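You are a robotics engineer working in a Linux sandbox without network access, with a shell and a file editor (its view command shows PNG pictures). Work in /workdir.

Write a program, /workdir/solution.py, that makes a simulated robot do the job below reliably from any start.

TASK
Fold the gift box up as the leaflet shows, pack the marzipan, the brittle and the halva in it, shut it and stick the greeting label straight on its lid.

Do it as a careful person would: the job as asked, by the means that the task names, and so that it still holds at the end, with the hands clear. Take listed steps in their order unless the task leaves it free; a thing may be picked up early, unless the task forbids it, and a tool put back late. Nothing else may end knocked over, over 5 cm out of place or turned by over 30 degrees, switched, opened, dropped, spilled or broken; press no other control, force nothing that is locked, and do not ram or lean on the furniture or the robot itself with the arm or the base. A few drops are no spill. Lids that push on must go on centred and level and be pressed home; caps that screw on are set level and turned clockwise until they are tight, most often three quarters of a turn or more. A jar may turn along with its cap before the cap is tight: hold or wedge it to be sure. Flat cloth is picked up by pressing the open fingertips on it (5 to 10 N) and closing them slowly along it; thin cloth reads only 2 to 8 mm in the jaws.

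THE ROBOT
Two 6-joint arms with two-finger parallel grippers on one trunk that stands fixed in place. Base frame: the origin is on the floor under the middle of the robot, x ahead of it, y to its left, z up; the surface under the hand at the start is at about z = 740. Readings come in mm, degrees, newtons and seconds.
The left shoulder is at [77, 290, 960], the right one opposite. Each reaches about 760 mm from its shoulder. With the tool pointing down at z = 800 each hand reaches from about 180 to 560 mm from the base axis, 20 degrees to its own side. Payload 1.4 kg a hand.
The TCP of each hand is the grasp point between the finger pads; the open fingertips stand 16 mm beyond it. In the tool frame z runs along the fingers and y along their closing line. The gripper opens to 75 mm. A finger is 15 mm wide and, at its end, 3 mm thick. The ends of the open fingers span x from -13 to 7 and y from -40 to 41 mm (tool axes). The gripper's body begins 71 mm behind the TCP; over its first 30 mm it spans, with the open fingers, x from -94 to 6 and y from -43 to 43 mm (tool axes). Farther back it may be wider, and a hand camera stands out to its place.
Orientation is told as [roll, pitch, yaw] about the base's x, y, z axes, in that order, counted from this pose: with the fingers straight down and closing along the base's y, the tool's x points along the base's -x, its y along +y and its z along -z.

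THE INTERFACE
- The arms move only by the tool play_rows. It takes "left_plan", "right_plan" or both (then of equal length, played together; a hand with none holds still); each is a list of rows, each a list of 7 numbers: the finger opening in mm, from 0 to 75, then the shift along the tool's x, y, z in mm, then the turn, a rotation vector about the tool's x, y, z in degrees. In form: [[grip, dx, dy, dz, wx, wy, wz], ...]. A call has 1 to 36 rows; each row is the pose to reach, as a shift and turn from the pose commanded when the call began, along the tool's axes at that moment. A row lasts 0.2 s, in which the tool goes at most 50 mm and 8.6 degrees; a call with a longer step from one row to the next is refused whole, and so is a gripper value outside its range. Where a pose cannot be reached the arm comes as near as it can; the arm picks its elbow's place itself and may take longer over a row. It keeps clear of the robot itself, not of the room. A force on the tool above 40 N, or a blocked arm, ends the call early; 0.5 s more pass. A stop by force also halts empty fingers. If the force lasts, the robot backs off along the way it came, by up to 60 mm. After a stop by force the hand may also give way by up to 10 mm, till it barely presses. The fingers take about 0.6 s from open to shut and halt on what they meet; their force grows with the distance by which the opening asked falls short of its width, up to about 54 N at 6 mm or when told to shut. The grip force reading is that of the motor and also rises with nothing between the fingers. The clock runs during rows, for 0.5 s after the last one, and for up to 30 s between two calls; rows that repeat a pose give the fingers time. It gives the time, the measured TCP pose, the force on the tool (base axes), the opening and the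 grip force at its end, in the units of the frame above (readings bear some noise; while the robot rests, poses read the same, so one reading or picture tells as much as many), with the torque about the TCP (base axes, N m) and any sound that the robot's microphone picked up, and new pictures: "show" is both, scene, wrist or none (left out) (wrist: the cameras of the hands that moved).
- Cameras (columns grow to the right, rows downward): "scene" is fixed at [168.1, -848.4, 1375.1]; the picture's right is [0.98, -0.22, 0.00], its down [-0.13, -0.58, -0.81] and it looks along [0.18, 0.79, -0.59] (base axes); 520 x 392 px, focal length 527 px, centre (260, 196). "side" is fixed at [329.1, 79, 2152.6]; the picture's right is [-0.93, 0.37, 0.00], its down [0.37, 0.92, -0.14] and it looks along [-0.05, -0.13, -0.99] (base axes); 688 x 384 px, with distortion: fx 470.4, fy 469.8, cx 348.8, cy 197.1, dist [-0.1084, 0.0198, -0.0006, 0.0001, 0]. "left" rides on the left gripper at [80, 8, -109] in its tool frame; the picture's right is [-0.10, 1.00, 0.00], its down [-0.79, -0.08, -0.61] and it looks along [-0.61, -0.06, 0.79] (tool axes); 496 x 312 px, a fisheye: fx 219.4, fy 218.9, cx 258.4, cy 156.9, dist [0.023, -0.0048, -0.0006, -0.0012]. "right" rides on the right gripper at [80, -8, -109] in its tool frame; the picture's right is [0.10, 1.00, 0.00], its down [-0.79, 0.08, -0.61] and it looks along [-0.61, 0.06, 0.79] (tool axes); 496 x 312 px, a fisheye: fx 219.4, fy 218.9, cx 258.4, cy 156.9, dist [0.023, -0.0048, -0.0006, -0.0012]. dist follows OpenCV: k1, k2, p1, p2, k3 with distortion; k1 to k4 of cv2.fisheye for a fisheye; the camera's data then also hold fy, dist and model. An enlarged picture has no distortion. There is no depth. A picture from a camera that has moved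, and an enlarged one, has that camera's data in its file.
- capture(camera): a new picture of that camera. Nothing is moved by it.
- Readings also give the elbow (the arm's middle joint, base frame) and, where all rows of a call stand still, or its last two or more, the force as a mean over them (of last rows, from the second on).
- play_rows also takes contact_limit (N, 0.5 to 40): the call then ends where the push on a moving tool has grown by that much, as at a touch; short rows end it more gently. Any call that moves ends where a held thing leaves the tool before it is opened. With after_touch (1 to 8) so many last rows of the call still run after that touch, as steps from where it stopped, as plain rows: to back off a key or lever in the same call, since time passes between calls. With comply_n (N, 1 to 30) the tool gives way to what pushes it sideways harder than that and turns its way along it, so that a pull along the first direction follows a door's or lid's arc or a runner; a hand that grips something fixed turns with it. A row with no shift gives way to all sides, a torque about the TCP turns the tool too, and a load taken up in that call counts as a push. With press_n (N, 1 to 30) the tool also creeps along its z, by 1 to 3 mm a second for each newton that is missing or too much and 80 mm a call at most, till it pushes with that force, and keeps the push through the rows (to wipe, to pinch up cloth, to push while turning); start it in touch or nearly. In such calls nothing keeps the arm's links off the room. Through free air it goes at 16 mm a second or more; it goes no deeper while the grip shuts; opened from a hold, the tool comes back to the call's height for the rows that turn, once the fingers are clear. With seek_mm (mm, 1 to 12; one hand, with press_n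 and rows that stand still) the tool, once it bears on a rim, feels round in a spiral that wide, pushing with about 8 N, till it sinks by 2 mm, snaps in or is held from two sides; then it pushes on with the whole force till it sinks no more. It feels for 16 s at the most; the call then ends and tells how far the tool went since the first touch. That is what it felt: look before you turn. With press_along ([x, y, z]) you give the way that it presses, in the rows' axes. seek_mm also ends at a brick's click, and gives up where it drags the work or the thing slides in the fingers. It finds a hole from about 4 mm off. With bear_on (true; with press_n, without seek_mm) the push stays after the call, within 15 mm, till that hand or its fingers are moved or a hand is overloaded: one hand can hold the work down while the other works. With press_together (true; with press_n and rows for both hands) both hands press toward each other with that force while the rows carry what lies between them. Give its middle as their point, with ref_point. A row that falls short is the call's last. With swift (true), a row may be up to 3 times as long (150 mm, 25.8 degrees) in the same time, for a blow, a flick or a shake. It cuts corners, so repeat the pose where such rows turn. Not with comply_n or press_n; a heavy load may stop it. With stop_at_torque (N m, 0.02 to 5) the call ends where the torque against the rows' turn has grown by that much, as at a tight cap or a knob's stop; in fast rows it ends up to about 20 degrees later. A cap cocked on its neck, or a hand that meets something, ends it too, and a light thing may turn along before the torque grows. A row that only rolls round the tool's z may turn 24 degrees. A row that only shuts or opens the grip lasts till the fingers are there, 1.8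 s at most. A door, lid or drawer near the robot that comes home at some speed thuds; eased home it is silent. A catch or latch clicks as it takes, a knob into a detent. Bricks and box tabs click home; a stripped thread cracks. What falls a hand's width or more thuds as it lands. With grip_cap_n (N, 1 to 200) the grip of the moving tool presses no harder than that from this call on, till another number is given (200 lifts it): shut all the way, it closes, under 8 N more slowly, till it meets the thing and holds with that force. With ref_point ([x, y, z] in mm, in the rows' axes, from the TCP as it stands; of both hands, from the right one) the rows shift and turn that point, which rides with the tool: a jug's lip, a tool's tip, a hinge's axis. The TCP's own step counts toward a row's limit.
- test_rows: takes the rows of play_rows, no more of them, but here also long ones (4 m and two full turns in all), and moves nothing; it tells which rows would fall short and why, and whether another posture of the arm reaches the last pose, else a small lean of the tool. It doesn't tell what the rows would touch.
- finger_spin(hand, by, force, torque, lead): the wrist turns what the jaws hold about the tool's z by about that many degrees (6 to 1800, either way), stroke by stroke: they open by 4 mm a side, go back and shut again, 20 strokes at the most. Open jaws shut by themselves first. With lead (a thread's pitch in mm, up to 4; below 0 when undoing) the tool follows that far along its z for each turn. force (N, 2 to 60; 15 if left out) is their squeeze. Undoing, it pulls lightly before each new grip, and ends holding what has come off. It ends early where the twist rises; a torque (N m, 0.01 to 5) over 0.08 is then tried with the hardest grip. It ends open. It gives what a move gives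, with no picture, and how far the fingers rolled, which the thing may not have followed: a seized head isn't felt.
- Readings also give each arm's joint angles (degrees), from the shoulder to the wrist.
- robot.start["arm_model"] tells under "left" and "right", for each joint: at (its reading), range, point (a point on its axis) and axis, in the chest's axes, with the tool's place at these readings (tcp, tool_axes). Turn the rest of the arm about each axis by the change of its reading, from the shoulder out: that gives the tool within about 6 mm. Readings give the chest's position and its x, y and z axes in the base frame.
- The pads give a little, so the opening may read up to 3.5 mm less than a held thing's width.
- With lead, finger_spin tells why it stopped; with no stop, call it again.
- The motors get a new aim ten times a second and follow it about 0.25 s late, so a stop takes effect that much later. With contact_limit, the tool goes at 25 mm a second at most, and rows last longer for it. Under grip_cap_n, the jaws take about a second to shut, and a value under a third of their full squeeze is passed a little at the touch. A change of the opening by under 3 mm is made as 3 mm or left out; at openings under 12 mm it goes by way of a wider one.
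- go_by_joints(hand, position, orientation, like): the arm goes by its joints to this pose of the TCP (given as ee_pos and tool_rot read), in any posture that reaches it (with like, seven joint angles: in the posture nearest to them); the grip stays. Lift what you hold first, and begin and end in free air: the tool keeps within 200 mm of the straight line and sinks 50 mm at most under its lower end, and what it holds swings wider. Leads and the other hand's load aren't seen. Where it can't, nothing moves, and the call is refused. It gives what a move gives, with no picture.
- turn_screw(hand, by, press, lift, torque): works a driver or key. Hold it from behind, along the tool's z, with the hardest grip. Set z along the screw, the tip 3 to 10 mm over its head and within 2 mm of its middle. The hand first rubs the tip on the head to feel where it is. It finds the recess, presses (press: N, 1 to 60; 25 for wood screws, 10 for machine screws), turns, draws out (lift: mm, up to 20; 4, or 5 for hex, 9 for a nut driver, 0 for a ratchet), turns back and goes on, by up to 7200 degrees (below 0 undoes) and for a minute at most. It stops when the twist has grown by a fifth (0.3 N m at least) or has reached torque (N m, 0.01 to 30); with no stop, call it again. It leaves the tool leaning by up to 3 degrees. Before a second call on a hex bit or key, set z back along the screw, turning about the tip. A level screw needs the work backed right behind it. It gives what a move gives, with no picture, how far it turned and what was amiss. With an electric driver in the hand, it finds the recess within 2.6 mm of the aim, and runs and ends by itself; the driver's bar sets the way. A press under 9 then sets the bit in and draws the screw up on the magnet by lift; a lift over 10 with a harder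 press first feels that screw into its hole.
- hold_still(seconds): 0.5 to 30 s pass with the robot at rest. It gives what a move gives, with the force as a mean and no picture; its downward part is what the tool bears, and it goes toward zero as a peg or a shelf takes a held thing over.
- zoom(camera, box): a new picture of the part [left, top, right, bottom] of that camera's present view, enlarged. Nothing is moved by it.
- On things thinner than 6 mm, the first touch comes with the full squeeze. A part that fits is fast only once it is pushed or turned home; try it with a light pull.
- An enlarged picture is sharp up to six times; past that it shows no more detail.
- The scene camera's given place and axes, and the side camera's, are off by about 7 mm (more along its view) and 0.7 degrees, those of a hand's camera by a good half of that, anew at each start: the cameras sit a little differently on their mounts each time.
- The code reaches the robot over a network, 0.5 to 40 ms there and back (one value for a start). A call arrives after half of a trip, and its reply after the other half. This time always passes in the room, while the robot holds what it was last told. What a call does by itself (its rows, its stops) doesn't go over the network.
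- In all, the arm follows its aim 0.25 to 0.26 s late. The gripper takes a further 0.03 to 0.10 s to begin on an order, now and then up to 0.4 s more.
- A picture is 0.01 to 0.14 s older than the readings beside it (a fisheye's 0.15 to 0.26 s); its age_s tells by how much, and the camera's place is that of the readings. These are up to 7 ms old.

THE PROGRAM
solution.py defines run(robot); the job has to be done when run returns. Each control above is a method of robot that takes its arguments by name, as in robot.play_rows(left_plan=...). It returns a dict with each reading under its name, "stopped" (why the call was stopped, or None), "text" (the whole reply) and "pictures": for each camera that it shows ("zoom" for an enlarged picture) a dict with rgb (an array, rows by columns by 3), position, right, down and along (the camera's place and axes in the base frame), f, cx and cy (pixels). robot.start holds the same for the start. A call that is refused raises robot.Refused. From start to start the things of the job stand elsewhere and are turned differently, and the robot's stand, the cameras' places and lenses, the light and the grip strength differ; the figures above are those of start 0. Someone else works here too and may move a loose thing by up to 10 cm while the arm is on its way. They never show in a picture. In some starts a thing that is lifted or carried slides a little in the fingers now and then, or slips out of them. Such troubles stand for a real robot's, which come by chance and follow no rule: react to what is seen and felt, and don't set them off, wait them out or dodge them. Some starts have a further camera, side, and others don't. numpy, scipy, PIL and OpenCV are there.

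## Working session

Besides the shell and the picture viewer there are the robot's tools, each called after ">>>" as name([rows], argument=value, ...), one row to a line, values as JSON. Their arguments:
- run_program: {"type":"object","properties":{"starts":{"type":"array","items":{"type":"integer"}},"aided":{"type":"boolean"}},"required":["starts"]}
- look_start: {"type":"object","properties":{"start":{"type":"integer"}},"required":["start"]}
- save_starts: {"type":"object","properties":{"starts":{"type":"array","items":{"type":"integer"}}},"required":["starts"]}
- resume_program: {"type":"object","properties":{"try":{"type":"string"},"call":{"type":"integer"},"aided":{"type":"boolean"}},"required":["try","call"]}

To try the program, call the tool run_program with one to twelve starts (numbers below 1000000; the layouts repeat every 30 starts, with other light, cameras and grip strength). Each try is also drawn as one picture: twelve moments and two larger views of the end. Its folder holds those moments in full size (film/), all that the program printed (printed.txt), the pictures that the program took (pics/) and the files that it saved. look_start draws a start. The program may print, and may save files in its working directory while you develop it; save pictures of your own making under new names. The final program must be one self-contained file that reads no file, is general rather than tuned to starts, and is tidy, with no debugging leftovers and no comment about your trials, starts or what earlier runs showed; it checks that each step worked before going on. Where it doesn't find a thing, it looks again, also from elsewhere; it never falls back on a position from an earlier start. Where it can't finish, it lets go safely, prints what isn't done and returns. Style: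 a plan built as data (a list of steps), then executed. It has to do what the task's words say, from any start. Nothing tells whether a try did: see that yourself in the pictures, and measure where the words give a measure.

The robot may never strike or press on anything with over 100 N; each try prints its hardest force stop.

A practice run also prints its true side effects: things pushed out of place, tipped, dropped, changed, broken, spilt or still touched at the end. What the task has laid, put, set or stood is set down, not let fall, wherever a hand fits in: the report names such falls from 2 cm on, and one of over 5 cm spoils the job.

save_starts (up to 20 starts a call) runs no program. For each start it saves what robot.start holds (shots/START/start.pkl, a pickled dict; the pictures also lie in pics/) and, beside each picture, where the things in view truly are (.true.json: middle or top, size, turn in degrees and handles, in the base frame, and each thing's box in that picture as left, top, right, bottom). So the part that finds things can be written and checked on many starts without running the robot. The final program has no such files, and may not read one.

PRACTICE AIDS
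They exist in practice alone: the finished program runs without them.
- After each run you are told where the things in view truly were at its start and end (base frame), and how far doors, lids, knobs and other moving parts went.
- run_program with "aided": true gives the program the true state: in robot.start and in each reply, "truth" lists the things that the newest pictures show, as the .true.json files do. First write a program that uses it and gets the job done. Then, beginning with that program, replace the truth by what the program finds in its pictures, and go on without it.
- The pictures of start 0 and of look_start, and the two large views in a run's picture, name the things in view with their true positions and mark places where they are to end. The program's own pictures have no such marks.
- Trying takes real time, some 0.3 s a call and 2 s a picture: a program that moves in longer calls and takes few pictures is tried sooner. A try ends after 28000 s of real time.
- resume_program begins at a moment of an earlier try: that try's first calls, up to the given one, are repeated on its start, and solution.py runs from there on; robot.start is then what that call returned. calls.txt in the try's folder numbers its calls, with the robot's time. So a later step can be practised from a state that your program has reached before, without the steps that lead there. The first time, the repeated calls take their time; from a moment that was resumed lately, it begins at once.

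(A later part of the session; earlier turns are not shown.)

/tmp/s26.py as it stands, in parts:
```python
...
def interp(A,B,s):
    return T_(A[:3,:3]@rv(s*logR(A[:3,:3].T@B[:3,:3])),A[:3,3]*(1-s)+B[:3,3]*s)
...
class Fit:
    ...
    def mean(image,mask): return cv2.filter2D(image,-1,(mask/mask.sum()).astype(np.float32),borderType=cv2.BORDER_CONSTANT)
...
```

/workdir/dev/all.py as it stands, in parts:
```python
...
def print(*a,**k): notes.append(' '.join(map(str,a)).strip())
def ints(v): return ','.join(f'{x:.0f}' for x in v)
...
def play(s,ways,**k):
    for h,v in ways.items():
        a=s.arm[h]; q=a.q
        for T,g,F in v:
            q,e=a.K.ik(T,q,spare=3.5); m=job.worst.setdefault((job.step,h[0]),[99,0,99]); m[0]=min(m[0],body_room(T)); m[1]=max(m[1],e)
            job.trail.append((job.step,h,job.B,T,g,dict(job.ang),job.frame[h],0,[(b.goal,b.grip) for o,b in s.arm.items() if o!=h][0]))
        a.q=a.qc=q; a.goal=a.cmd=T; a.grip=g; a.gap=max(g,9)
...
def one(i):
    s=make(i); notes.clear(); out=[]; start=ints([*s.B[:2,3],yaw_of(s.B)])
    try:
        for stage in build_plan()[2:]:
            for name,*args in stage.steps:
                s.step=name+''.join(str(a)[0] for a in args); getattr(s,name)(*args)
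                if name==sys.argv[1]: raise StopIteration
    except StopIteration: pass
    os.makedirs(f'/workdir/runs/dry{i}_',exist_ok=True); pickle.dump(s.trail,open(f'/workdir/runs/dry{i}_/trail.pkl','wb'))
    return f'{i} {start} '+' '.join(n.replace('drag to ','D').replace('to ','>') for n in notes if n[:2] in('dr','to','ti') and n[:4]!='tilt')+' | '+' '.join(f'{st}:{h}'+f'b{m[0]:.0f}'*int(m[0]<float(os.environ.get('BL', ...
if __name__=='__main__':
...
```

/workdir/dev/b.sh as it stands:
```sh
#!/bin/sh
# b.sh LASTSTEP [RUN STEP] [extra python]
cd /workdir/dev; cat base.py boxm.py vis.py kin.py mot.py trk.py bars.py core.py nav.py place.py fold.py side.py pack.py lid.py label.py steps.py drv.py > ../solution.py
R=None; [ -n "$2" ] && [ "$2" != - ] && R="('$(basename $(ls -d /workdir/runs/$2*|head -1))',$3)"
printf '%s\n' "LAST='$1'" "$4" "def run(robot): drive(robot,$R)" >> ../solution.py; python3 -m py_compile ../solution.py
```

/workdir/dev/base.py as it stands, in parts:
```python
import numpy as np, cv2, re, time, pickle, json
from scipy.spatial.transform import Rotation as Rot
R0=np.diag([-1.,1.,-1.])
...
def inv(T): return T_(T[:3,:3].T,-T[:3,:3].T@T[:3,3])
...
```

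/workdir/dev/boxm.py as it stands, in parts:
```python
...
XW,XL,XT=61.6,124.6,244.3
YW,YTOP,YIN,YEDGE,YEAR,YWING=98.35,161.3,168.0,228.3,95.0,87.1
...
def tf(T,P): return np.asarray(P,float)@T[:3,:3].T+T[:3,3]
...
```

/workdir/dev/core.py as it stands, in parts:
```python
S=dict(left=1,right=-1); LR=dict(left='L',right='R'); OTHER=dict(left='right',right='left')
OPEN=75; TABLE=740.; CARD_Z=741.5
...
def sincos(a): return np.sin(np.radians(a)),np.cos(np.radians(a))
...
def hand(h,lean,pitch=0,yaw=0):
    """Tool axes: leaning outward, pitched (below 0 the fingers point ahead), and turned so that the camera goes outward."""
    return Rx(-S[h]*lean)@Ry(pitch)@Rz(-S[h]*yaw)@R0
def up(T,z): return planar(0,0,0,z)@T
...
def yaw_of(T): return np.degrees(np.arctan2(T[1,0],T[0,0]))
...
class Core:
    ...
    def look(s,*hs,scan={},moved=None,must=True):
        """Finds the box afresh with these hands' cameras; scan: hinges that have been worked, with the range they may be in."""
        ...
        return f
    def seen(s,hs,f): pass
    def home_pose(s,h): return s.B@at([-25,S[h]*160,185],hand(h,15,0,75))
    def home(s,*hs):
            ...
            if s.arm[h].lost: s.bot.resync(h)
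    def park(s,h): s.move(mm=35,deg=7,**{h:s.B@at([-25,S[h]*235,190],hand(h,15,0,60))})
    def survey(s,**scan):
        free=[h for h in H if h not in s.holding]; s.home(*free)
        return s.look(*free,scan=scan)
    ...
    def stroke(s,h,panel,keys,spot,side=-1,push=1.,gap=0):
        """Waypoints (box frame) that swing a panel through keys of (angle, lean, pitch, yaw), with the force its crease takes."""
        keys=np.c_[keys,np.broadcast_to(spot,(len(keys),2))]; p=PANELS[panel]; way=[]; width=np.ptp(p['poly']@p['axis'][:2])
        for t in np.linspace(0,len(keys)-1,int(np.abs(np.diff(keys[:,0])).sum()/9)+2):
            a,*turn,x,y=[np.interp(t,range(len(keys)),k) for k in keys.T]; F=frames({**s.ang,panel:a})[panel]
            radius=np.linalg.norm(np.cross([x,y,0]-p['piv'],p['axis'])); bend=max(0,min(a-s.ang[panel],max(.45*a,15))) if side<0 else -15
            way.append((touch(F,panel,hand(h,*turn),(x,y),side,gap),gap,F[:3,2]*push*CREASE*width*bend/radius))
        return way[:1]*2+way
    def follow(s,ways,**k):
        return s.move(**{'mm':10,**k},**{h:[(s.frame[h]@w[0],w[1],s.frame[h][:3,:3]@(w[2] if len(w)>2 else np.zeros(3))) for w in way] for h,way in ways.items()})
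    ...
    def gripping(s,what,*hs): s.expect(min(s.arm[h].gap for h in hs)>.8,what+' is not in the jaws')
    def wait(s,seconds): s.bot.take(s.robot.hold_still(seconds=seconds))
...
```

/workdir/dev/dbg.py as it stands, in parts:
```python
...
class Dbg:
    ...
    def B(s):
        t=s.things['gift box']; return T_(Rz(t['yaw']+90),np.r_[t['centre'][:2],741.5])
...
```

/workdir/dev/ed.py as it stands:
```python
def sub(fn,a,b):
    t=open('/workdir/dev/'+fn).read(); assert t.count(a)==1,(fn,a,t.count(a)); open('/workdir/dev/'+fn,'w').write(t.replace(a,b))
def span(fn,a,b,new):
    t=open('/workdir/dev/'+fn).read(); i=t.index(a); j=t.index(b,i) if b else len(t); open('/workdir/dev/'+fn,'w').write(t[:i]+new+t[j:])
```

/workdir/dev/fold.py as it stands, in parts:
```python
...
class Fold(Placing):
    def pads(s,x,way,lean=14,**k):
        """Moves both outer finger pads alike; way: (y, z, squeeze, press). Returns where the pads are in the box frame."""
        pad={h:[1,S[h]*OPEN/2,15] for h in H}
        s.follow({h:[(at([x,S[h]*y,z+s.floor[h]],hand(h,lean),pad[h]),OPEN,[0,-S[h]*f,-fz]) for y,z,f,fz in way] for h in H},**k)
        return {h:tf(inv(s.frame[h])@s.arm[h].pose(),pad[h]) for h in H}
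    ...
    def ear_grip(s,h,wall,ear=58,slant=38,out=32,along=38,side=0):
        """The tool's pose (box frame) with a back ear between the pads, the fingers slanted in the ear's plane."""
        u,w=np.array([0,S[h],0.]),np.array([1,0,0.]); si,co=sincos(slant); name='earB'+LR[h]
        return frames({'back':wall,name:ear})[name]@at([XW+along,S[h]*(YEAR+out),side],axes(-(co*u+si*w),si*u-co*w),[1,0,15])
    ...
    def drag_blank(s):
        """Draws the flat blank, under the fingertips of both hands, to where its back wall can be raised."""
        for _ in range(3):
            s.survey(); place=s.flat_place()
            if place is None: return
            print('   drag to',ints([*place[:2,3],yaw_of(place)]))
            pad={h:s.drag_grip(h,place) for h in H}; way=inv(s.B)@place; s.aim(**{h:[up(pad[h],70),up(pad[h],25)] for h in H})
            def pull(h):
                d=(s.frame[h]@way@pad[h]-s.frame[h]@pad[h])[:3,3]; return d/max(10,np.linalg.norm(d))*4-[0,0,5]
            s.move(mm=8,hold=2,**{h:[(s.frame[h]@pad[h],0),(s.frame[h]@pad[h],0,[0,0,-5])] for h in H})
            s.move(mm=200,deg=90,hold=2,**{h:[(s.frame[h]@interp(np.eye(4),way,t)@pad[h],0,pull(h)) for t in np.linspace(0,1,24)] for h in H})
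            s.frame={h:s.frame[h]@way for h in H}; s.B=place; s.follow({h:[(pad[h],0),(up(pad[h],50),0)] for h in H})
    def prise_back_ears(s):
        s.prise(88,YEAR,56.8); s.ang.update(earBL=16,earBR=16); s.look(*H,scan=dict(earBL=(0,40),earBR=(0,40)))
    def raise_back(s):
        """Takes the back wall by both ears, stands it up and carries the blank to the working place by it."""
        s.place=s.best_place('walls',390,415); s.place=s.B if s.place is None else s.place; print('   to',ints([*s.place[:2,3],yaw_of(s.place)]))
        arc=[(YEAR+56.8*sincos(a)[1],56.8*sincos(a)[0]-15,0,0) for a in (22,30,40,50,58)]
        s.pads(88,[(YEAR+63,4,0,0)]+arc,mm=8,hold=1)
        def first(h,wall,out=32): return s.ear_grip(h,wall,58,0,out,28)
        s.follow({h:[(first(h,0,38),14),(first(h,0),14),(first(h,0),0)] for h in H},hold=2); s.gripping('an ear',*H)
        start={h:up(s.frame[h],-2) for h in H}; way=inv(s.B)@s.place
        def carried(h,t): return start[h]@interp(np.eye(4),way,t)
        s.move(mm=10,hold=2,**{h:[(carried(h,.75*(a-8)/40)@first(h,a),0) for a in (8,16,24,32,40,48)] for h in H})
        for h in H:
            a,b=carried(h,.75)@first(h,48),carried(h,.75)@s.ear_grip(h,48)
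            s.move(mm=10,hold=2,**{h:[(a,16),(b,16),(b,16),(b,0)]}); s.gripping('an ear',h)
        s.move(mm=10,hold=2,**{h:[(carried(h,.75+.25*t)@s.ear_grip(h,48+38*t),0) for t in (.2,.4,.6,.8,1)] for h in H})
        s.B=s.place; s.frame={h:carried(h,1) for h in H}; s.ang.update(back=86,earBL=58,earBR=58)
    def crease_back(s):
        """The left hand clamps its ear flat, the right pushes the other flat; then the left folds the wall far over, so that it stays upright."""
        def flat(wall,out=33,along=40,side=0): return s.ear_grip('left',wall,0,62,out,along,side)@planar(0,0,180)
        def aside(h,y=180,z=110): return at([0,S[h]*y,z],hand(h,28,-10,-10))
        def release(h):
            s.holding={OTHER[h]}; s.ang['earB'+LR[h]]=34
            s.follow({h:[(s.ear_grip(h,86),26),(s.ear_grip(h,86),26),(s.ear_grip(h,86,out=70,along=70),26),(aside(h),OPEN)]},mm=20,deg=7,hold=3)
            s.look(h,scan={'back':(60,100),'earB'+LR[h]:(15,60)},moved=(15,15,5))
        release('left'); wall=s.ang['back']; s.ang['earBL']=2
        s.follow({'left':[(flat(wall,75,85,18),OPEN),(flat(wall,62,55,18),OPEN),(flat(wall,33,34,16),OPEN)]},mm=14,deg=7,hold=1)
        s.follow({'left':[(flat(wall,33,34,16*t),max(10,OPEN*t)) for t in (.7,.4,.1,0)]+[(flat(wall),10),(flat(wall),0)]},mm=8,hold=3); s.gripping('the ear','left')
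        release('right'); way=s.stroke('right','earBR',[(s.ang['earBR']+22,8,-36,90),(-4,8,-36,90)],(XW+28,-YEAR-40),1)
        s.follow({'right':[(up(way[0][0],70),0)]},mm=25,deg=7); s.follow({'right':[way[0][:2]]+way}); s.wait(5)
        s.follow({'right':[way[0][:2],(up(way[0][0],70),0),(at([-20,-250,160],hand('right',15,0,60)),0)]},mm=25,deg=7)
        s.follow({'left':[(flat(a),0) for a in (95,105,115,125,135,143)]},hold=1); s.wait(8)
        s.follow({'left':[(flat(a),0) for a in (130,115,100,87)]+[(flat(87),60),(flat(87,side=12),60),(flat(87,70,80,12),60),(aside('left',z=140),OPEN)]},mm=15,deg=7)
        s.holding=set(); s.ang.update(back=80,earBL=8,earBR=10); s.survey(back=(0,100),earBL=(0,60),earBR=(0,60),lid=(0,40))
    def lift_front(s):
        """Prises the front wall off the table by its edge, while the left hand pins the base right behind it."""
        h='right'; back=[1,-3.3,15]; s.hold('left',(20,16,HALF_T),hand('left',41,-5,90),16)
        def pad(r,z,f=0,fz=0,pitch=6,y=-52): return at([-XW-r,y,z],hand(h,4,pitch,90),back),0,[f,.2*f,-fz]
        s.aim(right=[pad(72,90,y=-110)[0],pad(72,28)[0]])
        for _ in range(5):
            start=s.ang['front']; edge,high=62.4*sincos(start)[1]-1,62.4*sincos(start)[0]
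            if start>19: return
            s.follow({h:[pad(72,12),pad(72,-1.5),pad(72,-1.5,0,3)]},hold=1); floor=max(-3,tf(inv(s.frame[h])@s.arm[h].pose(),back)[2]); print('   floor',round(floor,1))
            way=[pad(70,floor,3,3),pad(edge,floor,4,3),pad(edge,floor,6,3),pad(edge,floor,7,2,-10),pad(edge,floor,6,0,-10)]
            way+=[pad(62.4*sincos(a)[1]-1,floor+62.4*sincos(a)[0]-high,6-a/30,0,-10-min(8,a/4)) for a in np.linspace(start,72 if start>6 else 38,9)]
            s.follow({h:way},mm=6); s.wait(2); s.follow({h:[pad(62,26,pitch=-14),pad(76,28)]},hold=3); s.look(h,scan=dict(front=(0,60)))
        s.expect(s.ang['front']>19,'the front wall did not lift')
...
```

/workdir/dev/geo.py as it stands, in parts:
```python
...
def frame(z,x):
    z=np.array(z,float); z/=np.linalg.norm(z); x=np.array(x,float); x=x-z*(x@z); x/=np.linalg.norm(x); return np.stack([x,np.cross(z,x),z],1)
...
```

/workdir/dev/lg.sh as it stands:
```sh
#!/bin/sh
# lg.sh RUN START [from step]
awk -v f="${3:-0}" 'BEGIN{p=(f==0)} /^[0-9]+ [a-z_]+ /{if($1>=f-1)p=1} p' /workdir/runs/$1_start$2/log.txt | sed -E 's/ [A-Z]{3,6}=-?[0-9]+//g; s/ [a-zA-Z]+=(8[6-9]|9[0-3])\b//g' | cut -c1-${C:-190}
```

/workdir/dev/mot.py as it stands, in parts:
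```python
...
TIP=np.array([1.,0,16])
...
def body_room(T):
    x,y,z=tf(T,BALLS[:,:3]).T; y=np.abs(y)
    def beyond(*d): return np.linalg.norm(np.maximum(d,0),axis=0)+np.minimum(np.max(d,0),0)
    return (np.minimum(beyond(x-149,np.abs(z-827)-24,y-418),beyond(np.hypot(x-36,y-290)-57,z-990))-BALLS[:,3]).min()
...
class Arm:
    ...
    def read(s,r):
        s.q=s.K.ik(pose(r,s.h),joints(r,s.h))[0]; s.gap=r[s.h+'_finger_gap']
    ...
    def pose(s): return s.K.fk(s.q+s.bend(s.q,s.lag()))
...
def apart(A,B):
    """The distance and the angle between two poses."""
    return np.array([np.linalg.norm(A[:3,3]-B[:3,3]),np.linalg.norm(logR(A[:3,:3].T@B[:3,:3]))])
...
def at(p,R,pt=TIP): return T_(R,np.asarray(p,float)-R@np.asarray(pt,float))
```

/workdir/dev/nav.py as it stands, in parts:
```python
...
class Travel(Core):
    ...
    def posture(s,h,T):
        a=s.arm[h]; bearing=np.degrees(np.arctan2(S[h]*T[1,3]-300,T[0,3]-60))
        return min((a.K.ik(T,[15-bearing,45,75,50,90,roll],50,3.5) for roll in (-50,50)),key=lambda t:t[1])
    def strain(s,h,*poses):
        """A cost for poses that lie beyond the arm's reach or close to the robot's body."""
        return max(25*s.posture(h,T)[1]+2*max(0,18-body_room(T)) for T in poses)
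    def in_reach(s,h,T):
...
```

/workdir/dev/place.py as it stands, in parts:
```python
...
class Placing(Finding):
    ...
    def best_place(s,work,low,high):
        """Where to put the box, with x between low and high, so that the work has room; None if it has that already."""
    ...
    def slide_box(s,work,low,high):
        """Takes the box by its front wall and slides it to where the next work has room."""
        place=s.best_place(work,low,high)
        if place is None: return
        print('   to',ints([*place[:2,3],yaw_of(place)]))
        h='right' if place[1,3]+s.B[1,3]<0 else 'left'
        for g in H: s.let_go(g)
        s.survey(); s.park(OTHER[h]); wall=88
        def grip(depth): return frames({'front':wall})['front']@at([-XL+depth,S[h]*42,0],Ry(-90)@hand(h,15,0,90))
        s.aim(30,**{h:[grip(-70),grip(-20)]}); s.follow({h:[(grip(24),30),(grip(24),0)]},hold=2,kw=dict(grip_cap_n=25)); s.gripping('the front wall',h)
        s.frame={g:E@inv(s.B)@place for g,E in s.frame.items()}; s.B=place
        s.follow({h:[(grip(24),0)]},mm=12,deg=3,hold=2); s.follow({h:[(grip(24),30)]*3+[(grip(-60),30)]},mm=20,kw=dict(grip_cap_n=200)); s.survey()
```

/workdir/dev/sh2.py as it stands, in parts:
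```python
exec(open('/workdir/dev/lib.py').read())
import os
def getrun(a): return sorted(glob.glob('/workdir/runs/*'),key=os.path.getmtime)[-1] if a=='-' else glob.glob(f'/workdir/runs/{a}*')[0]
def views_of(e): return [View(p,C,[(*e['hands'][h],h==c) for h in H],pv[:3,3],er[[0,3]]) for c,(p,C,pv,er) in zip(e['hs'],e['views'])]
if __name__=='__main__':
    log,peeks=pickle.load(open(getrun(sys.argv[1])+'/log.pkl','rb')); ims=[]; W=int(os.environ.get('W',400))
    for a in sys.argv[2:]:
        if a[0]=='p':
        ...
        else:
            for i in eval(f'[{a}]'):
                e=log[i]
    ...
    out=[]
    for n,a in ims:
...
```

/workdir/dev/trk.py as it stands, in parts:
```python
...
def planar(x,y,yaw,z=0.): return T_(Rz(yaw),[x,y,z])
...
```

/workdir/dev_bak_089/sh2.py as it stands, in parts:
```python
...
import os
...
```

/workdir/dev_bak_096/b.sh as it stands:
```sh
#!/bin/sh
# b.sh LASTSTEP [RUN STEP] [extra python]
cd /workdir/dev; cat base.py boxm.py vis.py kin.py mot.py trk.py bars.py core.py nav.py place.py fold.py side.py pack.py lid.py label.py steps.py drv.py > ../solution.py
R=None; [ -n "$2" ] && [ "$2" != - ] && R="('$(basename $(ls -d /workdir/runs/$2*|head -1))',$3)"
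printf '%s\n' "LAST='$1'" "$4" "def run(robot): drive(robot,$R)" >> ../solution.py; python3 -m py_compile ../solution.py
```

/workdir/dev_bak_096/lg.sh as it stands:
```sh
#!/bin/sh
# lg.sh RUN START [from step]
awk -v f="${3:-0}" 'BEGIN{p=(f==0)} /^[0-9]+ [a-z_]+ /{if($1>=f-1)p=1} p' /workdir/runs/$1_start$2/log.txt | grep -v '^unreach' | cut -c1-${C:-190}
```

```bash
cd /workdir; for s in 6 2 4; do echo == $s; C=150 dev/lg.sh 112 $s 3 | head -22; done
```

```text
== 6
2 find_things @ 29 304,100,32,0  
   drag to 274,85,28
3 drag_blank @ 41 286,79,28,0  
   HITCH row 2 (row 2: the arm would meet the robot's body; short by 9.0 mm and 3.0 degrees) 187,220,934 336,-63,934
   HITCH row 1 (row 1: the arm would meet the robot's body; short by 9.0 mm and 4.0 degrees) 197,223,927 344,-56,926
   HITCH row 1 (row 1: the arm would meet the robot's body; short by 16.0 mm and 8.0 degrees) 208,225,919 352,-48,918
   HITCH row 1 (row 1: the arm would meet the robot's body; short by 15.0 mm and 7.0 degrees) 218,227,911 360,-41,910
   HITCH row 1 (row 1: the arm would meet the robot's body; short by 15.0 mm and 7.0 degrees) 229,229,903 368,-33,903
   HITCH row 1 (row 1: the arm would meet the robot's body; short by 14.0 mm and 7.0 degrees) 240,232,896 376,-26,895
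fold the back wall up: row 1 (row 1: the arm would meet the robot's body; short by 14.0 mm and 7.0 degrees)
5 recover @ 57 286,79,28,0  
6 drag_blank @ 60 286,79,28,0  
   HITCH row 3 (row 3: the arm would meet the robot's body; short by 13.0 mm and 7.0 degrees) 199,223,926 347,-55,926
   HITCH row 1 (row 1: the arm would meet the robot's body; short by 13.0 mm and 7.0 degrees) 209,225,919 354,-48,919
   HITCH row 1 (row 1: the arm would meet the robot's body; short by 13.0 mm and 7.0 degrees) 219,228,911 362,-40,911
   HITCH row 1 (row 1: the arm would meet the robot's body; short by 14.0 mm and 7.0 degrees) 230,230,903 370,-33,903
   HITCH row 1 (row 1: the arm would meet the robot's body; short by 14.0 mm and 7.0 degrees) 240,232,895 378,-25,895
   HITCH row 1 (row 1: the arm would meet the robot's body; short by 17.0 mm and 8.0 degrees) 251,235,887 386,-18,887
fold the back wall up: row 1 (row 1: the arm would meet the robot's body; short by 17.0 mm and 8.0 degrees)
8 recover @ 76 286,79,28,0  
9 drag_blank @ 79 286,79,28,0  
   HITCH row 2 (row 2: the arm would meet the robot's body; short by 6.0 mm and 3.0 degrees) 189,220,934 339,-63,934
== 2
2 find_things @ 28 274,2,-28,0  
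3 drag_blank @ 31 274,2,-28,0  
4 prise_back_ears @ 40 274,3,-28,0  earBL=18 earBR=18
   to 390,-60,0
5 raise_back @ 46 388,-40,-8,1  back=84 earBL=68 earBR=47
  look#3 l 407 0.97 d9,3,1 earBR=59(77)
unreachable left [363.2  96.8 810.3] [ 26.2  25.7 121.7] [ 11.8  37.2 112.8  40.9  50.8 114.5] 3.017895742668319
unreachable left [371.   68.7 788.5] [ 26.2  25.7 121.7] [ 15.6  44.7 106.1  40.3  49.3 114.5] 4.107088679137133
  look#4 r 386 0.87 d8,2,1 earBL=2(-13)
   held 335,-93,19 earBL=-14 e-2,2,3 e-1,-0,-1
unreachable left [376.6  70.2 790.3] [ 21.1  26.6 119.4] [ 15.7  42.4 108.3  36.1  51.7 114.5] 4.30490522361718
   held 333,-103,15 back=138 earBL=-24 earFL=11 outerL=12 topR=-12 e9,-3,12 e-0,-3,1
unreachable left [312.4  44.9 777.4] [-49.7  19.2  88.4] [ 46.2  44.  162.4 -81.2 105.6 114.5] 5.7008441888813595
  look#5 lr 683 0.87 d10,4,1 earBL=28(4)
6 crease_back @ 68 291,-90,0,1 earBL=4 earBR=8
  look#6 l 246 0.62 d3,0,1 earBL=27(4)
   HITCH row 9 (row 9: the arm would meet the robot's body; short by 18.0 mm and 1.0 degrees) 169,-202,854
   HITCH row 1 (row 1: the arm would meet the robot's body; short by 25.0 mm and 1.0 degrees) 168,-183,833
   HITCH row 1 (row 1: the arm would meet the robot's body; short by 9.0 mm and 6.0 degrees) 167,-163,813
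   HITCH row 1 (row 1: the arm would meet the robot's body; short by 36.0 mm and 1.0 degrees) 167,-144,792
  look#7 r 194 0.95 d8,4,1 earBL=28(4)
   HITCH row 1 (row 1: the arm would meet the robot's body; short by 40.0 mm and 1.0 degrees) 165,-143,785
== 4
2 find_things @ 32 397,-82,-30,0  
   drag to 292,-141,-5
3 drag_blank @ 44 301,-133,-11,0  
4 prise_back_ears @ 53 303,-135,-10,0  earBL=13 earBR=17
   to 390,-110,15
5 raise_back @ 59 396,-121,16,1 earBL=55 earBR=60
unreachable left [385.4  68.1 842.7] [  6.6  27.9 109.9] [ 17.9  28.5 113.5  32.5  58.9 114.5] 4.144539816463066
unreachable left [399.1  28.3 791.3] [  6.6  27.9 109.9] [ 22.4  42.  104.9  27.8  58.4 114.5] 5.450000183706064
  look#6 r 396 0.90 d-8,3,1 earBL=2(-16)
   held 379,-125,16 earBL=-16 e-2,5,1 e-1,1,-2
unreachable left [402.7  28.1 796.1] [  2.4  28.1 107.5] [ 22.9  39.7 107.2  24.2  60.7 114.5] 5.394082197210413
   HITCH row 14 (row 14: the arm would meet the robot's body; short by 4.0 mm and 4.0 degrees) 351,11,775
   held 350,-145,6 back=138 earBL=-4 e-3,-8,10 e-1,0,-1
unreachable left [354.6  11.8 779.2] [-50.3  18.8  84.3] [ 44.6  41.1 150.7 -66.2 104.3 114.5] 4.24397015099842
  look#7 lr 740 0.87 d-2,3,1 earBL=43(3)
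6 crease_back @ 82 352,-129,4,0 earBR=5
  look#8 l 252 0.79 d-7,1,0 earBL=43(3)
  look#9 r 164 0.88 d-6,2,-0 earBL=43(3)
   floor 5.6
  look#10 r 158 0.84 d-6,3,-0 earBL=43(3)
   floor 3.6
  look#11 r 161 0.86 d-5,3,-0 earBL=43(3)
```

```bash
cd /workdir; for s in 1 3 5; do echo == $s; C=140 dev/lg.sh 112 $s 6 | grep -v -E '^   (held|press|gap|spot|lies|HEARD|in hand|found)' | grep -v crease_ear | cut -c1-140; done
```

```text
== 1
5 raise_back @ 54 401,4,1,0 earBL=57 earBR=57
6 crease_back @ 76 406,-5,1,0 earBL=11
   floor -1.6
   HITCH row 4 (row 4: the arm would meet the other arm; short by 10.0 mm and 1.0 degrees) 271,-56,758
   floor -0.4
   HITCH row 4 (row 4: the arm would meet the other arm; short by 6.0 mm and 1.0 degrees) 271,-56,758
7 lift_front @ 94 407,-6,1,0  back=78 earBL=11 front=34
8 crease_front @ 106 408,-7,1,0 earBL=11
13 slide_box right @ 164 411,-8,2,0 back=72 earFL=85 front=78
14 lift_side right @ 182 413,-7,2,0 back=72 earFL=85 front=78 innerR=6 topR=29
15 hold_back_wall left @ 187 413,-9,3,0 earFL=85 innerR=6 topR=29
16 roll_side right @ 191 414,-6,4,0 earFL=85 innerR=121 topR=58
17 lock_side right @ 210 417,-20,4,0 earFL=85
18 slide_box left @ 210 417,-20,4,0 earFL=85
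19 hold_side_wall right @ 214 415,-18,5,0
lift the left side flap: the side flap did not rise
  look#30 lr 950 0.82 d-9,-0,-0 innerL=48(16)
21 recover @ 235 417,-23,5,0 earFL=84 innerL=16 topL=13
22 slide_box left @ 235 417,-23,5,0 earFL=84 innerL=16 topL=13
  look#31 r 565 0.88 d-7,-0,-0 innerL=48(16)
23 hold_side_wall right @ 239 416,-24,5,0 innerL=16 innerR=94
  look#32 l 465 0.75 d-7,-1,0 innerL=48(16)
24 lift_side left @ 249 417,-24,5,0 innerL=13 innerR=94
25 hold_side_wall right @ 249 417,-24,5,0 innerL=13 innerR=94
roll the left side over the ears: the side wall is not folded over the ears
  look#33 lr 908 0.84 d-9,0,-1 innerL=48(16) topL=11(46)
27 recover @ 262 436,-74,10,0 innerL=16 innerR=95 topL=46 topR=85
  look#34 r 481 0.66 d-7,-0,-1 innerL=48(16)
28 hold_side_wall right @ 266 436,-74,10,0 innerL=16 innerR=96 topR=85
29 roll_side left @ 270 438,-78,10,0 innerL=109 innerR=95 topL=71 topR=85
30 lock_side left @ 285 439,-75,10,0 innerL=98 innerR=96 topL=82 topR=84
   to 372,-20,5
31 slide_box lid @ 297 379,-22,6,0 innerL=98 innerR=96 topL=82 topR=84
32 park right @ 298 379,-22,6,0 innerL=98 topL=82 topR=84
33 pick marzipan @ 306 379,-22,6,0 innerR=96 topR=84
34 pack marzipan @ 316 380,-23,6,0 innerL=98 topL=82
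35 park right @ 317 380,-23,6,0 innerL=98 topL=82
36 pick brittle @ 326 380,-23,6,0 innerR=96 topR=84
37 pack brittle @ 337 380,-23,6,0 innerL=98 innerR=96 topL=82 topR=84
38 park right @ 338 380,-23,6,0 innerL=98 innerR=96 topL=82 topR=84
pack the halva: the halva is not in the jaws
== 3
5 raise_back @ 53 388,-65,1,0 earBL=59 earBR=55
6 crease_back @ 75 389,-65,0,0 earBL=12 earBR=5
   floor -0.2
   floor 1.0
7 lift_front @ 91 391,-66,0,0  back=78 earBL=12 earBR=5 front=34
8 crease_front @ 102 392,-67,1,0 earBL=12 earBR=5
   to 392,-80,20
13 slide_box right @ 173 394,-73,22,0 earBL=84 earFL=85 earFR=94
14 lift_side right @ 189 394,-73,22,0 back=69 earBL=84 earFL=85 earFR=94 front=83 outerR=45 topR=34
  look#30 l 480 0.80 d-3,-12,-2 topR=7(34)
15 hold_back_wall left @ 194 392,-73,23,0 earFL=85 topR=34
16 roll_side right @ 198 392,-71,23,0 earFL=85 innerR=111 topR=69
   HITCH row 11 (row 11: the arm would meet the robot's body; short by 6.0 mm and 6.0 degrees) 333,42,758
17 lock_side right @ 216 399,-75,24,0 earBL=84 earFL=85 innerR=99 topR=80
   to 372,-100,0
18 slide_box left @ 228 371,-98,3,0 earBL=84 earFL=85 innerR=99 topR=80
19 hold_side_wall right @ 232 371,-99,2,0 innerR=100 topR=80
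lift the left side flap: the side flap did not rise
  look#38 lr 833 0.70 d-2,-8,-3 innerL=48(6)
21 recover @ 253 372,-103,2,0 earBL=84 earFL=85 innerL=6 innerR=100 topL=26 topR=80
  look#39 r 469 0.71 d1,-7,-2 innerL=48(6)
22 hold_side_wall right @ 257 372,-102,2,0 innerL=6 innerR=100 topR=80
   HITCH stopped in row 23 (left hand): the held thing left the tool; the commanded pose is now the measured one 362,-26,769
23 roll_side left @ 262 373,-104,1,0 innerL=110 innerR=101 topL=71 topR=80
24 lock_side left @ 277 371,-97,2,0 innerL=96 innerR=100 topL=84 topR=79
   to 372,-20,5
25 slide_box lid @ 289 368,-15,7,0 innerL=96 innerR=100 topL=84 topR=79
26 park right @ 290 368,-15,7,0 innerL=96 topL=84 topR=79
27 pick marzipan @ 298 368,-15,7,0 innerL=96 topL=84 topR=79
28 pack marzipan @ 309 368,-15,7,0 innerL=96 topL=84
29 park right @ 310 368,-15,7,0 innerL=96 topL=84
pack the brittle: the brittle is not to be made out
31 recover @ 339 368,-15,7,0 innerL=96 innerR=100 topL=84 topR=79
32 park right @ 340 368,-15,7,0 innerL=96 topL=84 topR=79
33 pick brittle @ 348 368,-15,7,0 innerL=96 topL=84 topR=79
34 pack brittle @ 359 369,-14,7,0 innerL=96 innerR=100 topL=84 topR=79
35 park right @ 360 369,-14,7,0 innerL=96 innerR=100 topL=84 topR=79
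36 pick halva @ 369 369,-14,7,0 innerL=96 topL=84 topR=79
37 pack halva @ 380 369,-14,7,0 innerL=96 topL=84 topR=79
  look#49 l 321 0.63 d-4,-12,-2
38 hold_tuck left @ 385 369,-15,7,0 innerR=100 topL=84 topR=79
39 crease_wing right @ 394 368,-9,7,0 innerL=96 innerR=100 topL=84 topR=79 wingR=74
40 hold_tuck right @ 400 368,-7,5,0 innerL=96 innerR=100 topL=84 topR=79 wingR=74
41 crease_wing left @ 409 358,-28,6,0 innerL=96 topL=84 topR=79 wingL=42 wingR=73
   tight way right -2
42 hold_tuck right @ 414 358,-27,6,0 innerL=96 topL=84 topR=79 wingL=42 wingR=73
43 crease_wing left @ 423 358,-27,6,0 innerL=96 topL=84 topR=79 wingL=85 wingR=73
44 pin_box left @ 426 358,-27,6,0 innerL=96 topL=84 wingL=85 wingR=73
45 fold_tuck right @ 434 358,-28,6,0 innerL=96 topL=84 tuck=60 wingL=84 wingR=73
   HITCH stopped in row 9 (right hand): the held thing left the tool; the commanded pose is now the measured one 299,74,874
  look#60 lr 769 0.70 d2,-7,-2(73)(81)(5)
46 shut_lid right @ 451 296,-42,0,0 innerL=96 lid=5 topL=84 topR=94 tuck=81 wingL=84 wingR=73
   label 1.00 1.00 -5,1,6
   label 0.98 0.89 1,-1,0
47 take_label @ 462 296,-42,0,0 innerL=96 topL=84 topR=94 tuck=81 wingL=84 wingR=73
   tilt 38
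  look#61 l 305 0.65 d-3,-9,-5(74)(42)
   0.46 0.39 [ 2.3 -0.3 13.5] [ 1.5 48.4 -0.6] -19,-102,104,17,47
stick the label on the lid: the label is not in the jaws
== 5
5 raise_back @ 50 395,1,2,0 earBL=56 earBR=56
6 crease_back @ 72 402,-4,-1,0 earBL=14 earBR=9
  look#7 r 99 0.56 d6,-8,-1
   floor -0.6
   floor 1.6
   HITCH row 5 (row 5: the arm would meet the other arm; short by 15.0 mm and 3.0 degrees) 285,-52,761
7 lift_front @ 89 403,-5,-1,0  back=76 earBL=14 earBR=9 front=33
8 crease_front @ 101 404,-5,-1,0 earBL=14 earBR=9
   to 392,30,-20
13 slide_box right @ 172 386,37,-19,0 earBR=83 earFR=85
lift the right side flap: the side flap did not rise
  look#28 lr 1402 0.82 d9,-2,-1 innerR=0(27) outerR=38(20)
15 recover @ 197 390,36,-19,0 earBR=83 earFR=85 innerR=27 outerR=20 topR=8
  look#29 l 649 0.84 d11,-3,-1 innerR=0(27)
16 hold_back_wall left @ 201 388,39,-17,0 front=72
roll the right side over the ears: the side wall is not folded over the ears
18 recover @ 214 360,36,-18,0 earBR=84 earFR=85 innerR=68 outerR=51 topR=12
19 hold_back_wall left @ 218 359,38,-15,0 front=77 innerR=67
20 roll_side right @ 222 359,39,-15,0 innerR=124 topR=56
  look#32 l 388 0.74 d20,9,1
21 lock_side right @ 241 348,21,-18,0 earBL=80
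   to 372,-40,0
22 slide_box left @ 253 356,-41,0,0 earBL=80
23 hold_side_wall right @ 257 356,-43,1,0
24 lift_side left @ 269 357,-45,0,1 innerL=6 topL=34
25 hold_side_wall right @ 269 357,-45,0,1 innerL=6 topL=34
26 roll_side left @ 273 358,-46,0,0 innerL=108 innerR=94 topL=72
27 lock_side left @ 288 356,-40,0,0 innerL=96 innerR=94 topL=83
   to 372,-20,5
28 slide_box lid @ 300 360,-22,6,0 innerL=96 innerR=94 topL=83 topR=85
29 park right @ 301 360,-22,6,0 innerL=96 topL=83 topR=85
pack the marzipan: the marzipan is not to be made out
```

```bash
cd /workdir; python3 - <<'E'
exec(open('/workdir/dev/ed.py').read())
sub('core.py',"    def home_pose(s,h): return s.B@at([-25,S[h]*160,185],hand(h,15,0,75))",'''    def home_pose(s,h,spot=(-25,160,185)):
        """Where a hand waits beside the box and looks at it, not too close to its own shoulder."""
        T=s.B@at(np.multiply(spot,[1,S[h],1]),hand(h,15,0,75))
        T[0,3]=max(T[0,3],77+np.sqrt(max(0,255**2-(S[h]*T[1,3]-290)**2)))
        return T''')
sub('core.py',"**{h:s.B@at([-25,S[h]*235,190],hand(h,15,0,60))})","**{h:s.home_pose(h,(-25,235,190))})")
sub('nav.py',"return max(25*s.posture(h,T)[1]+2*max(0,18-body_room(T)) for T in poses)","""costs=[]
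        for T in poses:
            q,miss=s.posture(h,T); costs.append(25*miss+2*max(0,18-body_room(T))+4*max(0,q[2]-145))
        return max(costs)""")
span('fold.py','    def crease_back(s):','    def lift_front(s):','''    def crease_back(s):
        """One hand clamps its ear flat, the other pushes the other ear flat; then the first folds the wall far over, so that it stays upright."""
        def clamp(h,wall,out=33,along=40,side=0): return s.ear_grip(h,wall,0,62,out,along,side)@planar(0,0,180)
        def aside(h,y=180,z=110): return at([0,S[h]*y,z],hand(h,28,-10,-10))
        def release(h):
            s.holding={OTHER[h]}; s.ang['earB'+LR[h]]=34
            s.follow({h:[(s.ear_grip(h,86),26),(s.ear_grip(h,86),26),(s.ear_grip(h,86,out=70,along=70),26),(aside(h),OPEN)]},mm=20,deg=7,hold=3)
            s.look(h,scan={'back':(60,100),'earB'+LR[h]:(15,60)},moved=(15,15,5))
        h=min(H,key=lambda h:s.strain(h,s.B@clamp(h,86),s.B@clamp(h,143))); o=OTHER[h]; flat=partial(clamp,h); print('to',h)
        release(h); wall=s.ang['back']; s.ang['earB'+LR[h]]=2
        s.follow({h:[(flat(wall,75,85,18),OPEN),(flat(wall,62,55,18),OPEN),(flat(wall,33,34,16),OPEN)]},mm=14,deg=7,hold=1)
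        s.follow({h:[(flat(wall,33,34,16*t),max(10,OPEN*t)) for t in (.7,.4,.1,0)]+[(flat(wall),10),(flat(wall),0)]},mm=8,hold=3); s.gripping('the ear',h)
        release(o); ear='earB'+LR[o]; way=s.stroke(o,ear,[(s.ang[ear]+22,8,-36,90),(-4,8,-36,90)],(XW+28,S[o]*(YEAR+40)),1)
        s.follow({o:[(up(way[0][0],70),0)]},mm=25,deg=7); s.follow({o:[way[0][:2]]+way}); s.wait(5)
        s.follow({o:[way[0][:2],(up(way[0][0],70),0),(inv(s.B)@s.home_pose(o,(-20,250,160)),0)]},mm=25,deg=7)
        s.follow({h:[(flat(a),0) for a in (95,105,115,125,135,143)]},hold=1); s.wait(8)
        s.follow({h:[(flat(a),0) for a in (130,115,100,87)]+[(flat(87),60),(flat(87,side=12),60),(flat(87,70,80,12),60),(aside(h,z=140),OPEN)]},mm=15,deg=7)
        s.holding=set(); s.ang.update(back=80,earBL=8,earBR=8); s.survey(back=(0,100),earBL=(0,60),earBR=(0,60),lid=(0,40))
''')
sub('base.py','from scipy','from functools import partial\nfrom scipy')
sub('all.py',"m[1]=max(m[1],e)","m[1]=max(m[1],e); m[2]=min(m[2],150-q[2])")
sub('all.py',"""+f'e{m[1]:.0f}'*int(m[1]>float(os.environ.get('EL',2))) for""","""+f'e{m[1]:.0f}'*int(m[1]>float(os.environ.get('EL',2)))+f'q{150-m[2]:.0f}'*int(m[2]<0) for""")
sub('all.py',"if m[0]<float(os.environ.get('BL',8)) or","if m[2]<0 or m[0]<float(os.environ.get('BL',8)) or")
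E
export OMP_NUM_THREADS=1; BL=0 python3 dev/all.py crease_back; dev/b.sh raise_back 112_start2 4 "MAXT=0; WATCH=('back','earBL','earBR'); trace_moves(size=200,at=(0,0,40))"
```

```text
0 288,-128,-7 D288,-98,3 >390,-90,5 >right | 
1 379,-35,-3 >390,0,0 >right | crease_back:rq152
2 274,2,-28 >390,-60,0 >left | raise_back:rb-1q155 crease_back:rq151
3 235,-115,-3 D225,-95,7 >390,-70,0 >left | crease_back:rq151
4 397,-82,-30 D297,-132,-5 >390,-110,15 >right | 
5 242,-21,-2 >410,0,0 >right | 
6 304,100,32 D284,80,27 >390,50,0 >right | raise_back:lq153 crease_back:lq150
7 317,-31,-7 >390,-20,0 >left | crease_back:lq151
8 258,-9,4 >390,-100,0 >left | crease_back:rq151
9 295,-152,23 D275,-112,28 >410,-90,10 >right | raise_back:lb-0
10 279,-105,3 >390,-130,10 >right | 
11 276,-7,21 >390,30,0 >right | raise_back:lq151 crease_back:rq150
12 462,-98,-29 D392,-58,1 >392,-58,1 >left | drag_blank:le4
13 299,-137,28 >410,-140,-5 >left | 
14 282,16,6 >390,-80,0 >left | crease_back:rq151
15 315,-141,4 D305,-111,4 >390,-110,5 >right | 
16 360,-109,-8 D360,-89,-3 >390,-80,0 >left | crease_back:rq151
17 317,89,-8 >390,20,10 >right | crease_back:lq154
18 345,-86,18 >390,-20,0 >left | crease_back:lq151
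19 258,31,4 >390,-20,0 >left | crease_back:lq151
20 268,-120,2 >390,-140,0 >right | 
21 409,16,4 >390,0,0 >right | crease_back:rq152
22 341,-159,19 >390,-110,0 >left | crease_back:rq151
23 450,-157,-11 D390,-107,9 >390,-107,9 >right | 
24 348,-42,-16 D328,-62,-11 >390,-70,5 >right | 
25 353,-28,-8 D343,-8,-8 >390,20,0 >right | crease_back:rq151
26 288,24,-26 >390,0,0 >right | crease_back:rq152
27 310,-24,10 >390,-50,5 >right | 
28 329,10,4 D319,30,9 >390,50,15 >right | raise_back:lq156 crease_back:lq159
29 428,-21,17 D398,-21,7 >398,-21,7 >right | 
```

>>> resume_program(try="112_start2", call=40, aided=true)

```text
start 2: the program ran to its end; ended at 71 s after 18 calls; force stops 0; side effects: eid box right back ear is still touched; eid box left back ear is still touched; picture: runs/113_start2/film.png
truly, at the start (base frame, mm): gift box middle [274.0, 2.0, 741.0], turned -118.0 degrees; marzipan middle [409.0, 416.0, 757.0], turned -167.0 degrees; gift box inside top [278.0, 1.0, 743.0], turned -118.0 degrees; brittle middle [433.0, 337.0, 756.0], turned -163.0 degrees; halva middle [457.0, 259.0, 757.0], turned -159.0 degrees; greeting label middle [330.0, -393.0, 815.0], turned -87.0 degrees; gift box right outer wall middle [214.0, -113.0, 741.0], turned to 0.0 degrees (shut 90.0, open 0.0); gift box back wall middle [357.0, -41.0, 741.0], turned to -0.0 degrees (shut 90.0, open 0.0); gift box right back ear middle [298.0, -149.0, 741.0], turned to 0.0 degrees (shut 90.0, open 0.0); gift box front wall middle [192.0, 46.0, 741.0], turned to 0.0 degrees (shut 90.0, open 0.0); gift box right wall top middle [197.0, -144.0, 741.0], turned to 0.0 degrees (shut 90.0, open 0.0); gift box right front ear middle [136.0, -63.0, 741.0], turned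 to -0.0 degrees (shut 90.0, open 0.0); gift box right inner wall middle [181.0, -174.0, 741.0], turned to 0.0 degrees (shut 90.0, open 0.0); gift box left inner wall middle [367.0, 179.0, 741.0], turned to 0.0 degrees (shut 90.0, open 0.0); gift box left front ear middle [250.0, 153.0, 741.0], turned to -0.0 degrees (shut 90.0, open 0.0); gift box left outer wall middle [335.0, 117.0, 741.0], turned to 0.0 degrees (shut 90.0, open 0.0)
truly, at the end (base frame, mm): gift box middle [386.0, -42.0, 743.0], turned -97.0 degrees; marzipan middle [409.0, 416.0, 757.0], turned -167.0 degrees; gift box inside top [390.0, -43.0, 745.0], turned -97.0 degrees; brittle middle [433.0, 337.0, 756.0], turned -163.0 degrees; halva middle [457.0, 259.0, 757.0], turned -159.0 degrees; greeting label middle [330.0, -393.0, 815.0], turned -87.0 degrees; gift box left back ear middle [438.0, 57.0, 778.0], turned to 66.8 degrees (shut 90.0, open 0.0); gift box right back ear middle [416.0, -160.0, 773.0], turned to 48.2 degrees (shut 90.0, open 0.0); gift box right lid wing middle [446.0, -163.0, 864.0], turned to 0.3 degrees (shut 90.0, open 0.0); gift box left outer wall middle [402.0, 87.0, 746.0], turned to 0.0 degrees (shut 90.0, open 0.0); gift box right outer wall middle [371.0, -171.0, 742.0], turned to 1.2 degrees (shut 90.0, open 0.0); gift box left lid wing middle [473.0, 56.0, 869.0], turned to 0.1 degrees (shut 90.0, open 0.0); gift box right wall top middle [366.0, -206.0, 742.0], turned to 0.0 degrees (shut 90.0, open 0.0); gift box left wall top middle [406.0, 122.0, 746.0], turned to 0.0 degrees (shut 90.0, open 0.0); gift box right inner wall middle [362.0, -240.0, 742.0], turned to 0.0 degrees (shut 90.0, open 0.0); gift box left inner wall middle [411.0, 156.0, 747.0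], turned to 0.0 degrees (shut 90.0, open 0.0)
truly, parts that move: gift box right outer wall turns from 90 (shut) to 0 (open) degrees: 0 at the start, 0 to 1.2 on the way, 1.2 at the end; gift box back wall turns from 90 (shut) to 0 (open) degrees: -0 at the start, -0 to 45.9 on the way, 42.8 at the end; gift box right back ear turns from 90 (shut) to 0 (open) degrees: 0 at the start, 0 to 57.3 on the way, 48.2 at the end; gift box front wall turns from 90 (shut) to 0 (open) degrees: 0 at the start, 0 to 0 on the way, 0 at the end; gift box right wall top turns from 90 (shut) to 0 (open) degrees: 0 at the start, 0 to 0 on the way, 0 at the end; gift box right front ear turns from 90 (shut) to 0 (open) degrees: -0 at the start, -0 to -0 on the way, -0 at the end; gift box right inner wall turns from 90 (shut) to 0 (open) degrees: 0 at the start, 0 to 0 on the way, 0 at the end; gift box left inner wall turns from 90 (shut) to 0 (open) degrees: 0 at the start, 0 to 0 on the way, 0 at the end
END 5raise_back 58 []
```

```bash
cd /workdir; C=170 dev/lg.sh 113 2 | head -24; W=430 N=3 python3 dev/sh2.py 113 p0,1,2,3,4,5
```

```text
   to 390,-60,0
   mv 42 272,3,-28 237,-322,74,31,0 l:85,97,37 e1,9,-6 r:87,-99,40 e-6,-9,-4  back=-0 earBL=41 earBR=43
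   mv 45 275,4,-28 235,-325,74,31,0 l:88,112,28 e-1,1,2 r:91,-109,27 e2,1,1  back=0 earBL=57 earBR=57
   mv 48 352,-27,-15 73,-359,74,18,0 l:123,128,42 e10,3,6 r:175,-87,37 e-14,9,0  earBL=64 earBR=50
   mv 51 351,-38,-10 41,-353,74,13,0 l:131,123,48 e9,-4,4  back=46 earBL=59 earBR=54
   mv 54 340,-35,-10 52,-354,74,13,0 r:190,-80,50 e-3,10,7  back=43 earBL=59 earBR=55
   mv 57 386,-42,-7 -13,-355,74,10,0 l:128,121,53 e19,3,16 r:205,-76,50 e-1,16,13  earBL=67 earBR=48
5 raise_back @ 58 386,-42,-7,1 earBL=67 earBR=48
```

View /workdir/v/a.png

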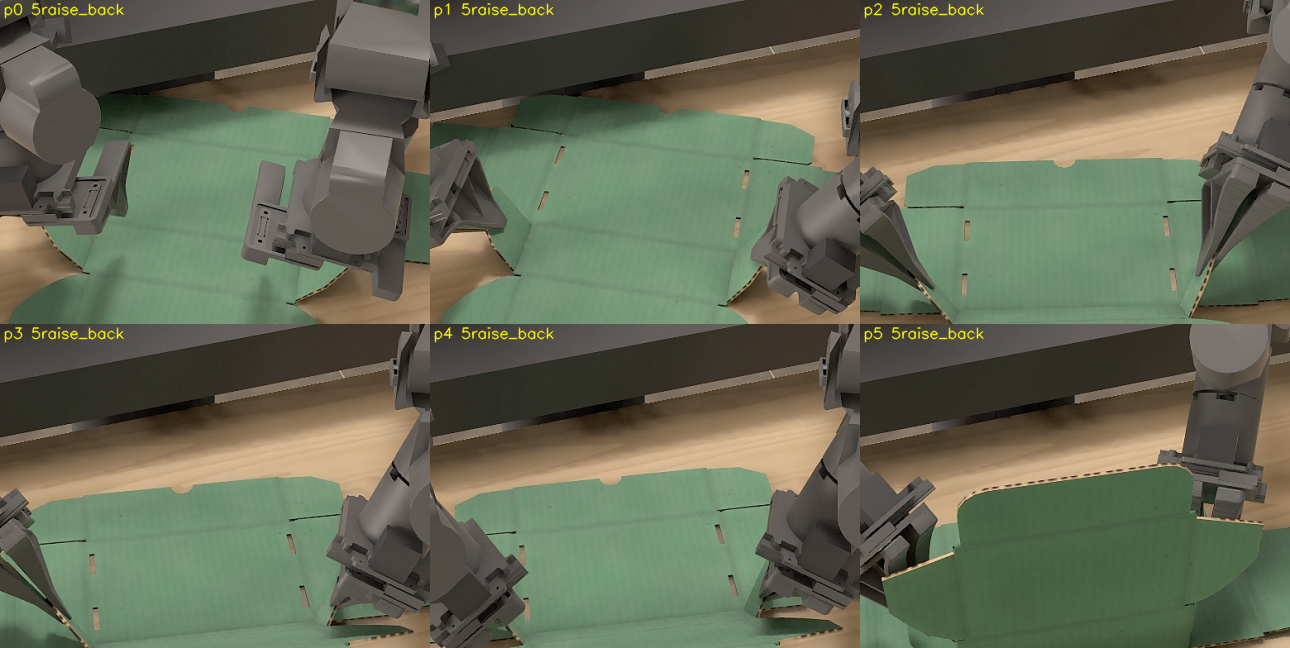

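```bash
cd /workdir; python3 - <<'E'
exec(open('/workdir/dev/ed.py').read())
span('fold.py','    def raise_back(s):','    def crease_back(s):','''    def shift_box(s,place):
        s.frame={h:E@inv(s.B)@place for h,E in s.frame.items()}; s.B=place
    def carry(s,grip,walls,place):
        """Takes both hands through their grips at these wall angles while they slide the box to a place. The box is then taken to lie where they really got."""
        way=inv(s.B)@place; shares=np.linspace(0,1,len(walls))
        s.follow({h:[(interp(np.eye(4),way,t)@up(grip(h,a),-1.5),0) for a,t in zip(walls,shares)] for h in H},hold=2)
        meant,got=(np.array([tf(T,TIP)[:2] for T in poses]) for poses in ([a.goal for a in s.arm.values()],[a.pose() for a in s.arm.values()]))
        turn=np.degrees(np.angle(complex(*(got[0]-got[1]))/complex(*(meant[0]-meant[1]))))
        s.shift_box(planar(*got.mean(0),turn)@planar(*-meant.mean(0),0)@place); s.follow({h:[(up(grip(h,walls[-1]),-1.5),0)] for h in H},hold=2)
    def raise_back(s):
        """Takes the back wall by both ears, stands it up and carries the blank to the working place by it."""
        place=s.best_place('walls',390,415); place=s.B if place is None else place; print('   to',ints([*place[:2,3],yaw_of(place)]))
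        arc=[(YEAR+56.8*sincos(a)[1],56.8*sincos(a)[0]-15,0,0) for a in (22,30,40,50,58)]
        s.pads(88,[(YEAR+63,4,0,0)]+arc,mm=8,hold=1)
        def first(h,wall,out=32): return s.ear_grip(h,wall,58,0,out,28)
        s.follow({h:[(first(h,0,38),14),(first(h,0),14),(first(h,0),0)] for h in H},hold=2); s.gripping('an ear',*H)
        s.carry(first,(8,16,24,32,40,48),interp(s.B,place,.8))
        for h in H:
            s.follow({h:[(first(h,48),16)]+[(s.ear_grip(h,48),gap) for gap in (16,16,0)]},hold=2); s.gripping('an ear',h)
        s.carry(s.ear_grip,np.linspace(48,86,6),place)
        if apart(s.B,place)@[1,2]>12: s.carry(s.ear_grip,(86,86,86),place@interp(np.eye(4),inv(s.B)@place,.7))
        s.ang.update(back=86,earBL=58,earBR=58)
''')
sub('fold.py',"s.frame={h:s.frame[h]@way for h in H}; s.B=place; s.follow","s.shift_box(place); s.follow")
sub('fold.py','''    def shift_box(s,place):
        s.frame={h:E@inv(s.B)@place for h,E in s.frame.items()}; s.B=place
''','')
sub('place.py',"s.frame={g:E@inv(s.B)@place for g,E in s.frame.items()}; s.B=place","s.shift_box(place)")
sub('core.py',"    def seen(s,hs,f): pass","""    def seen(s,hs,f): pass
    def shift_box(s,place): s.frame={h:E@inv(s.B)@place for h,E in s.frame.items()}; s.B=place""")
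sub('fold.py',"def pad(r,z,f=0,fz=0,pitch=6,y=-52)","def pad(r,z,f=0,fz=0,pitch=3,y=-58)")
E
grep -n "^def carry" dev/*.py; sed -i 's/def carry(s,grip,walls,place)/def haul(s,grip,walls,place)/; s/s\.carry(/s.haul(/g' dev/fold.py; dev/b.sh crease_front - - "MAXT=1"
```

```text
dev/trk.py:25:def carry(F,P,k): return np.einsum('nij,nj->ni',F[k,:3,:3],P)+F[k,:3,3]
```

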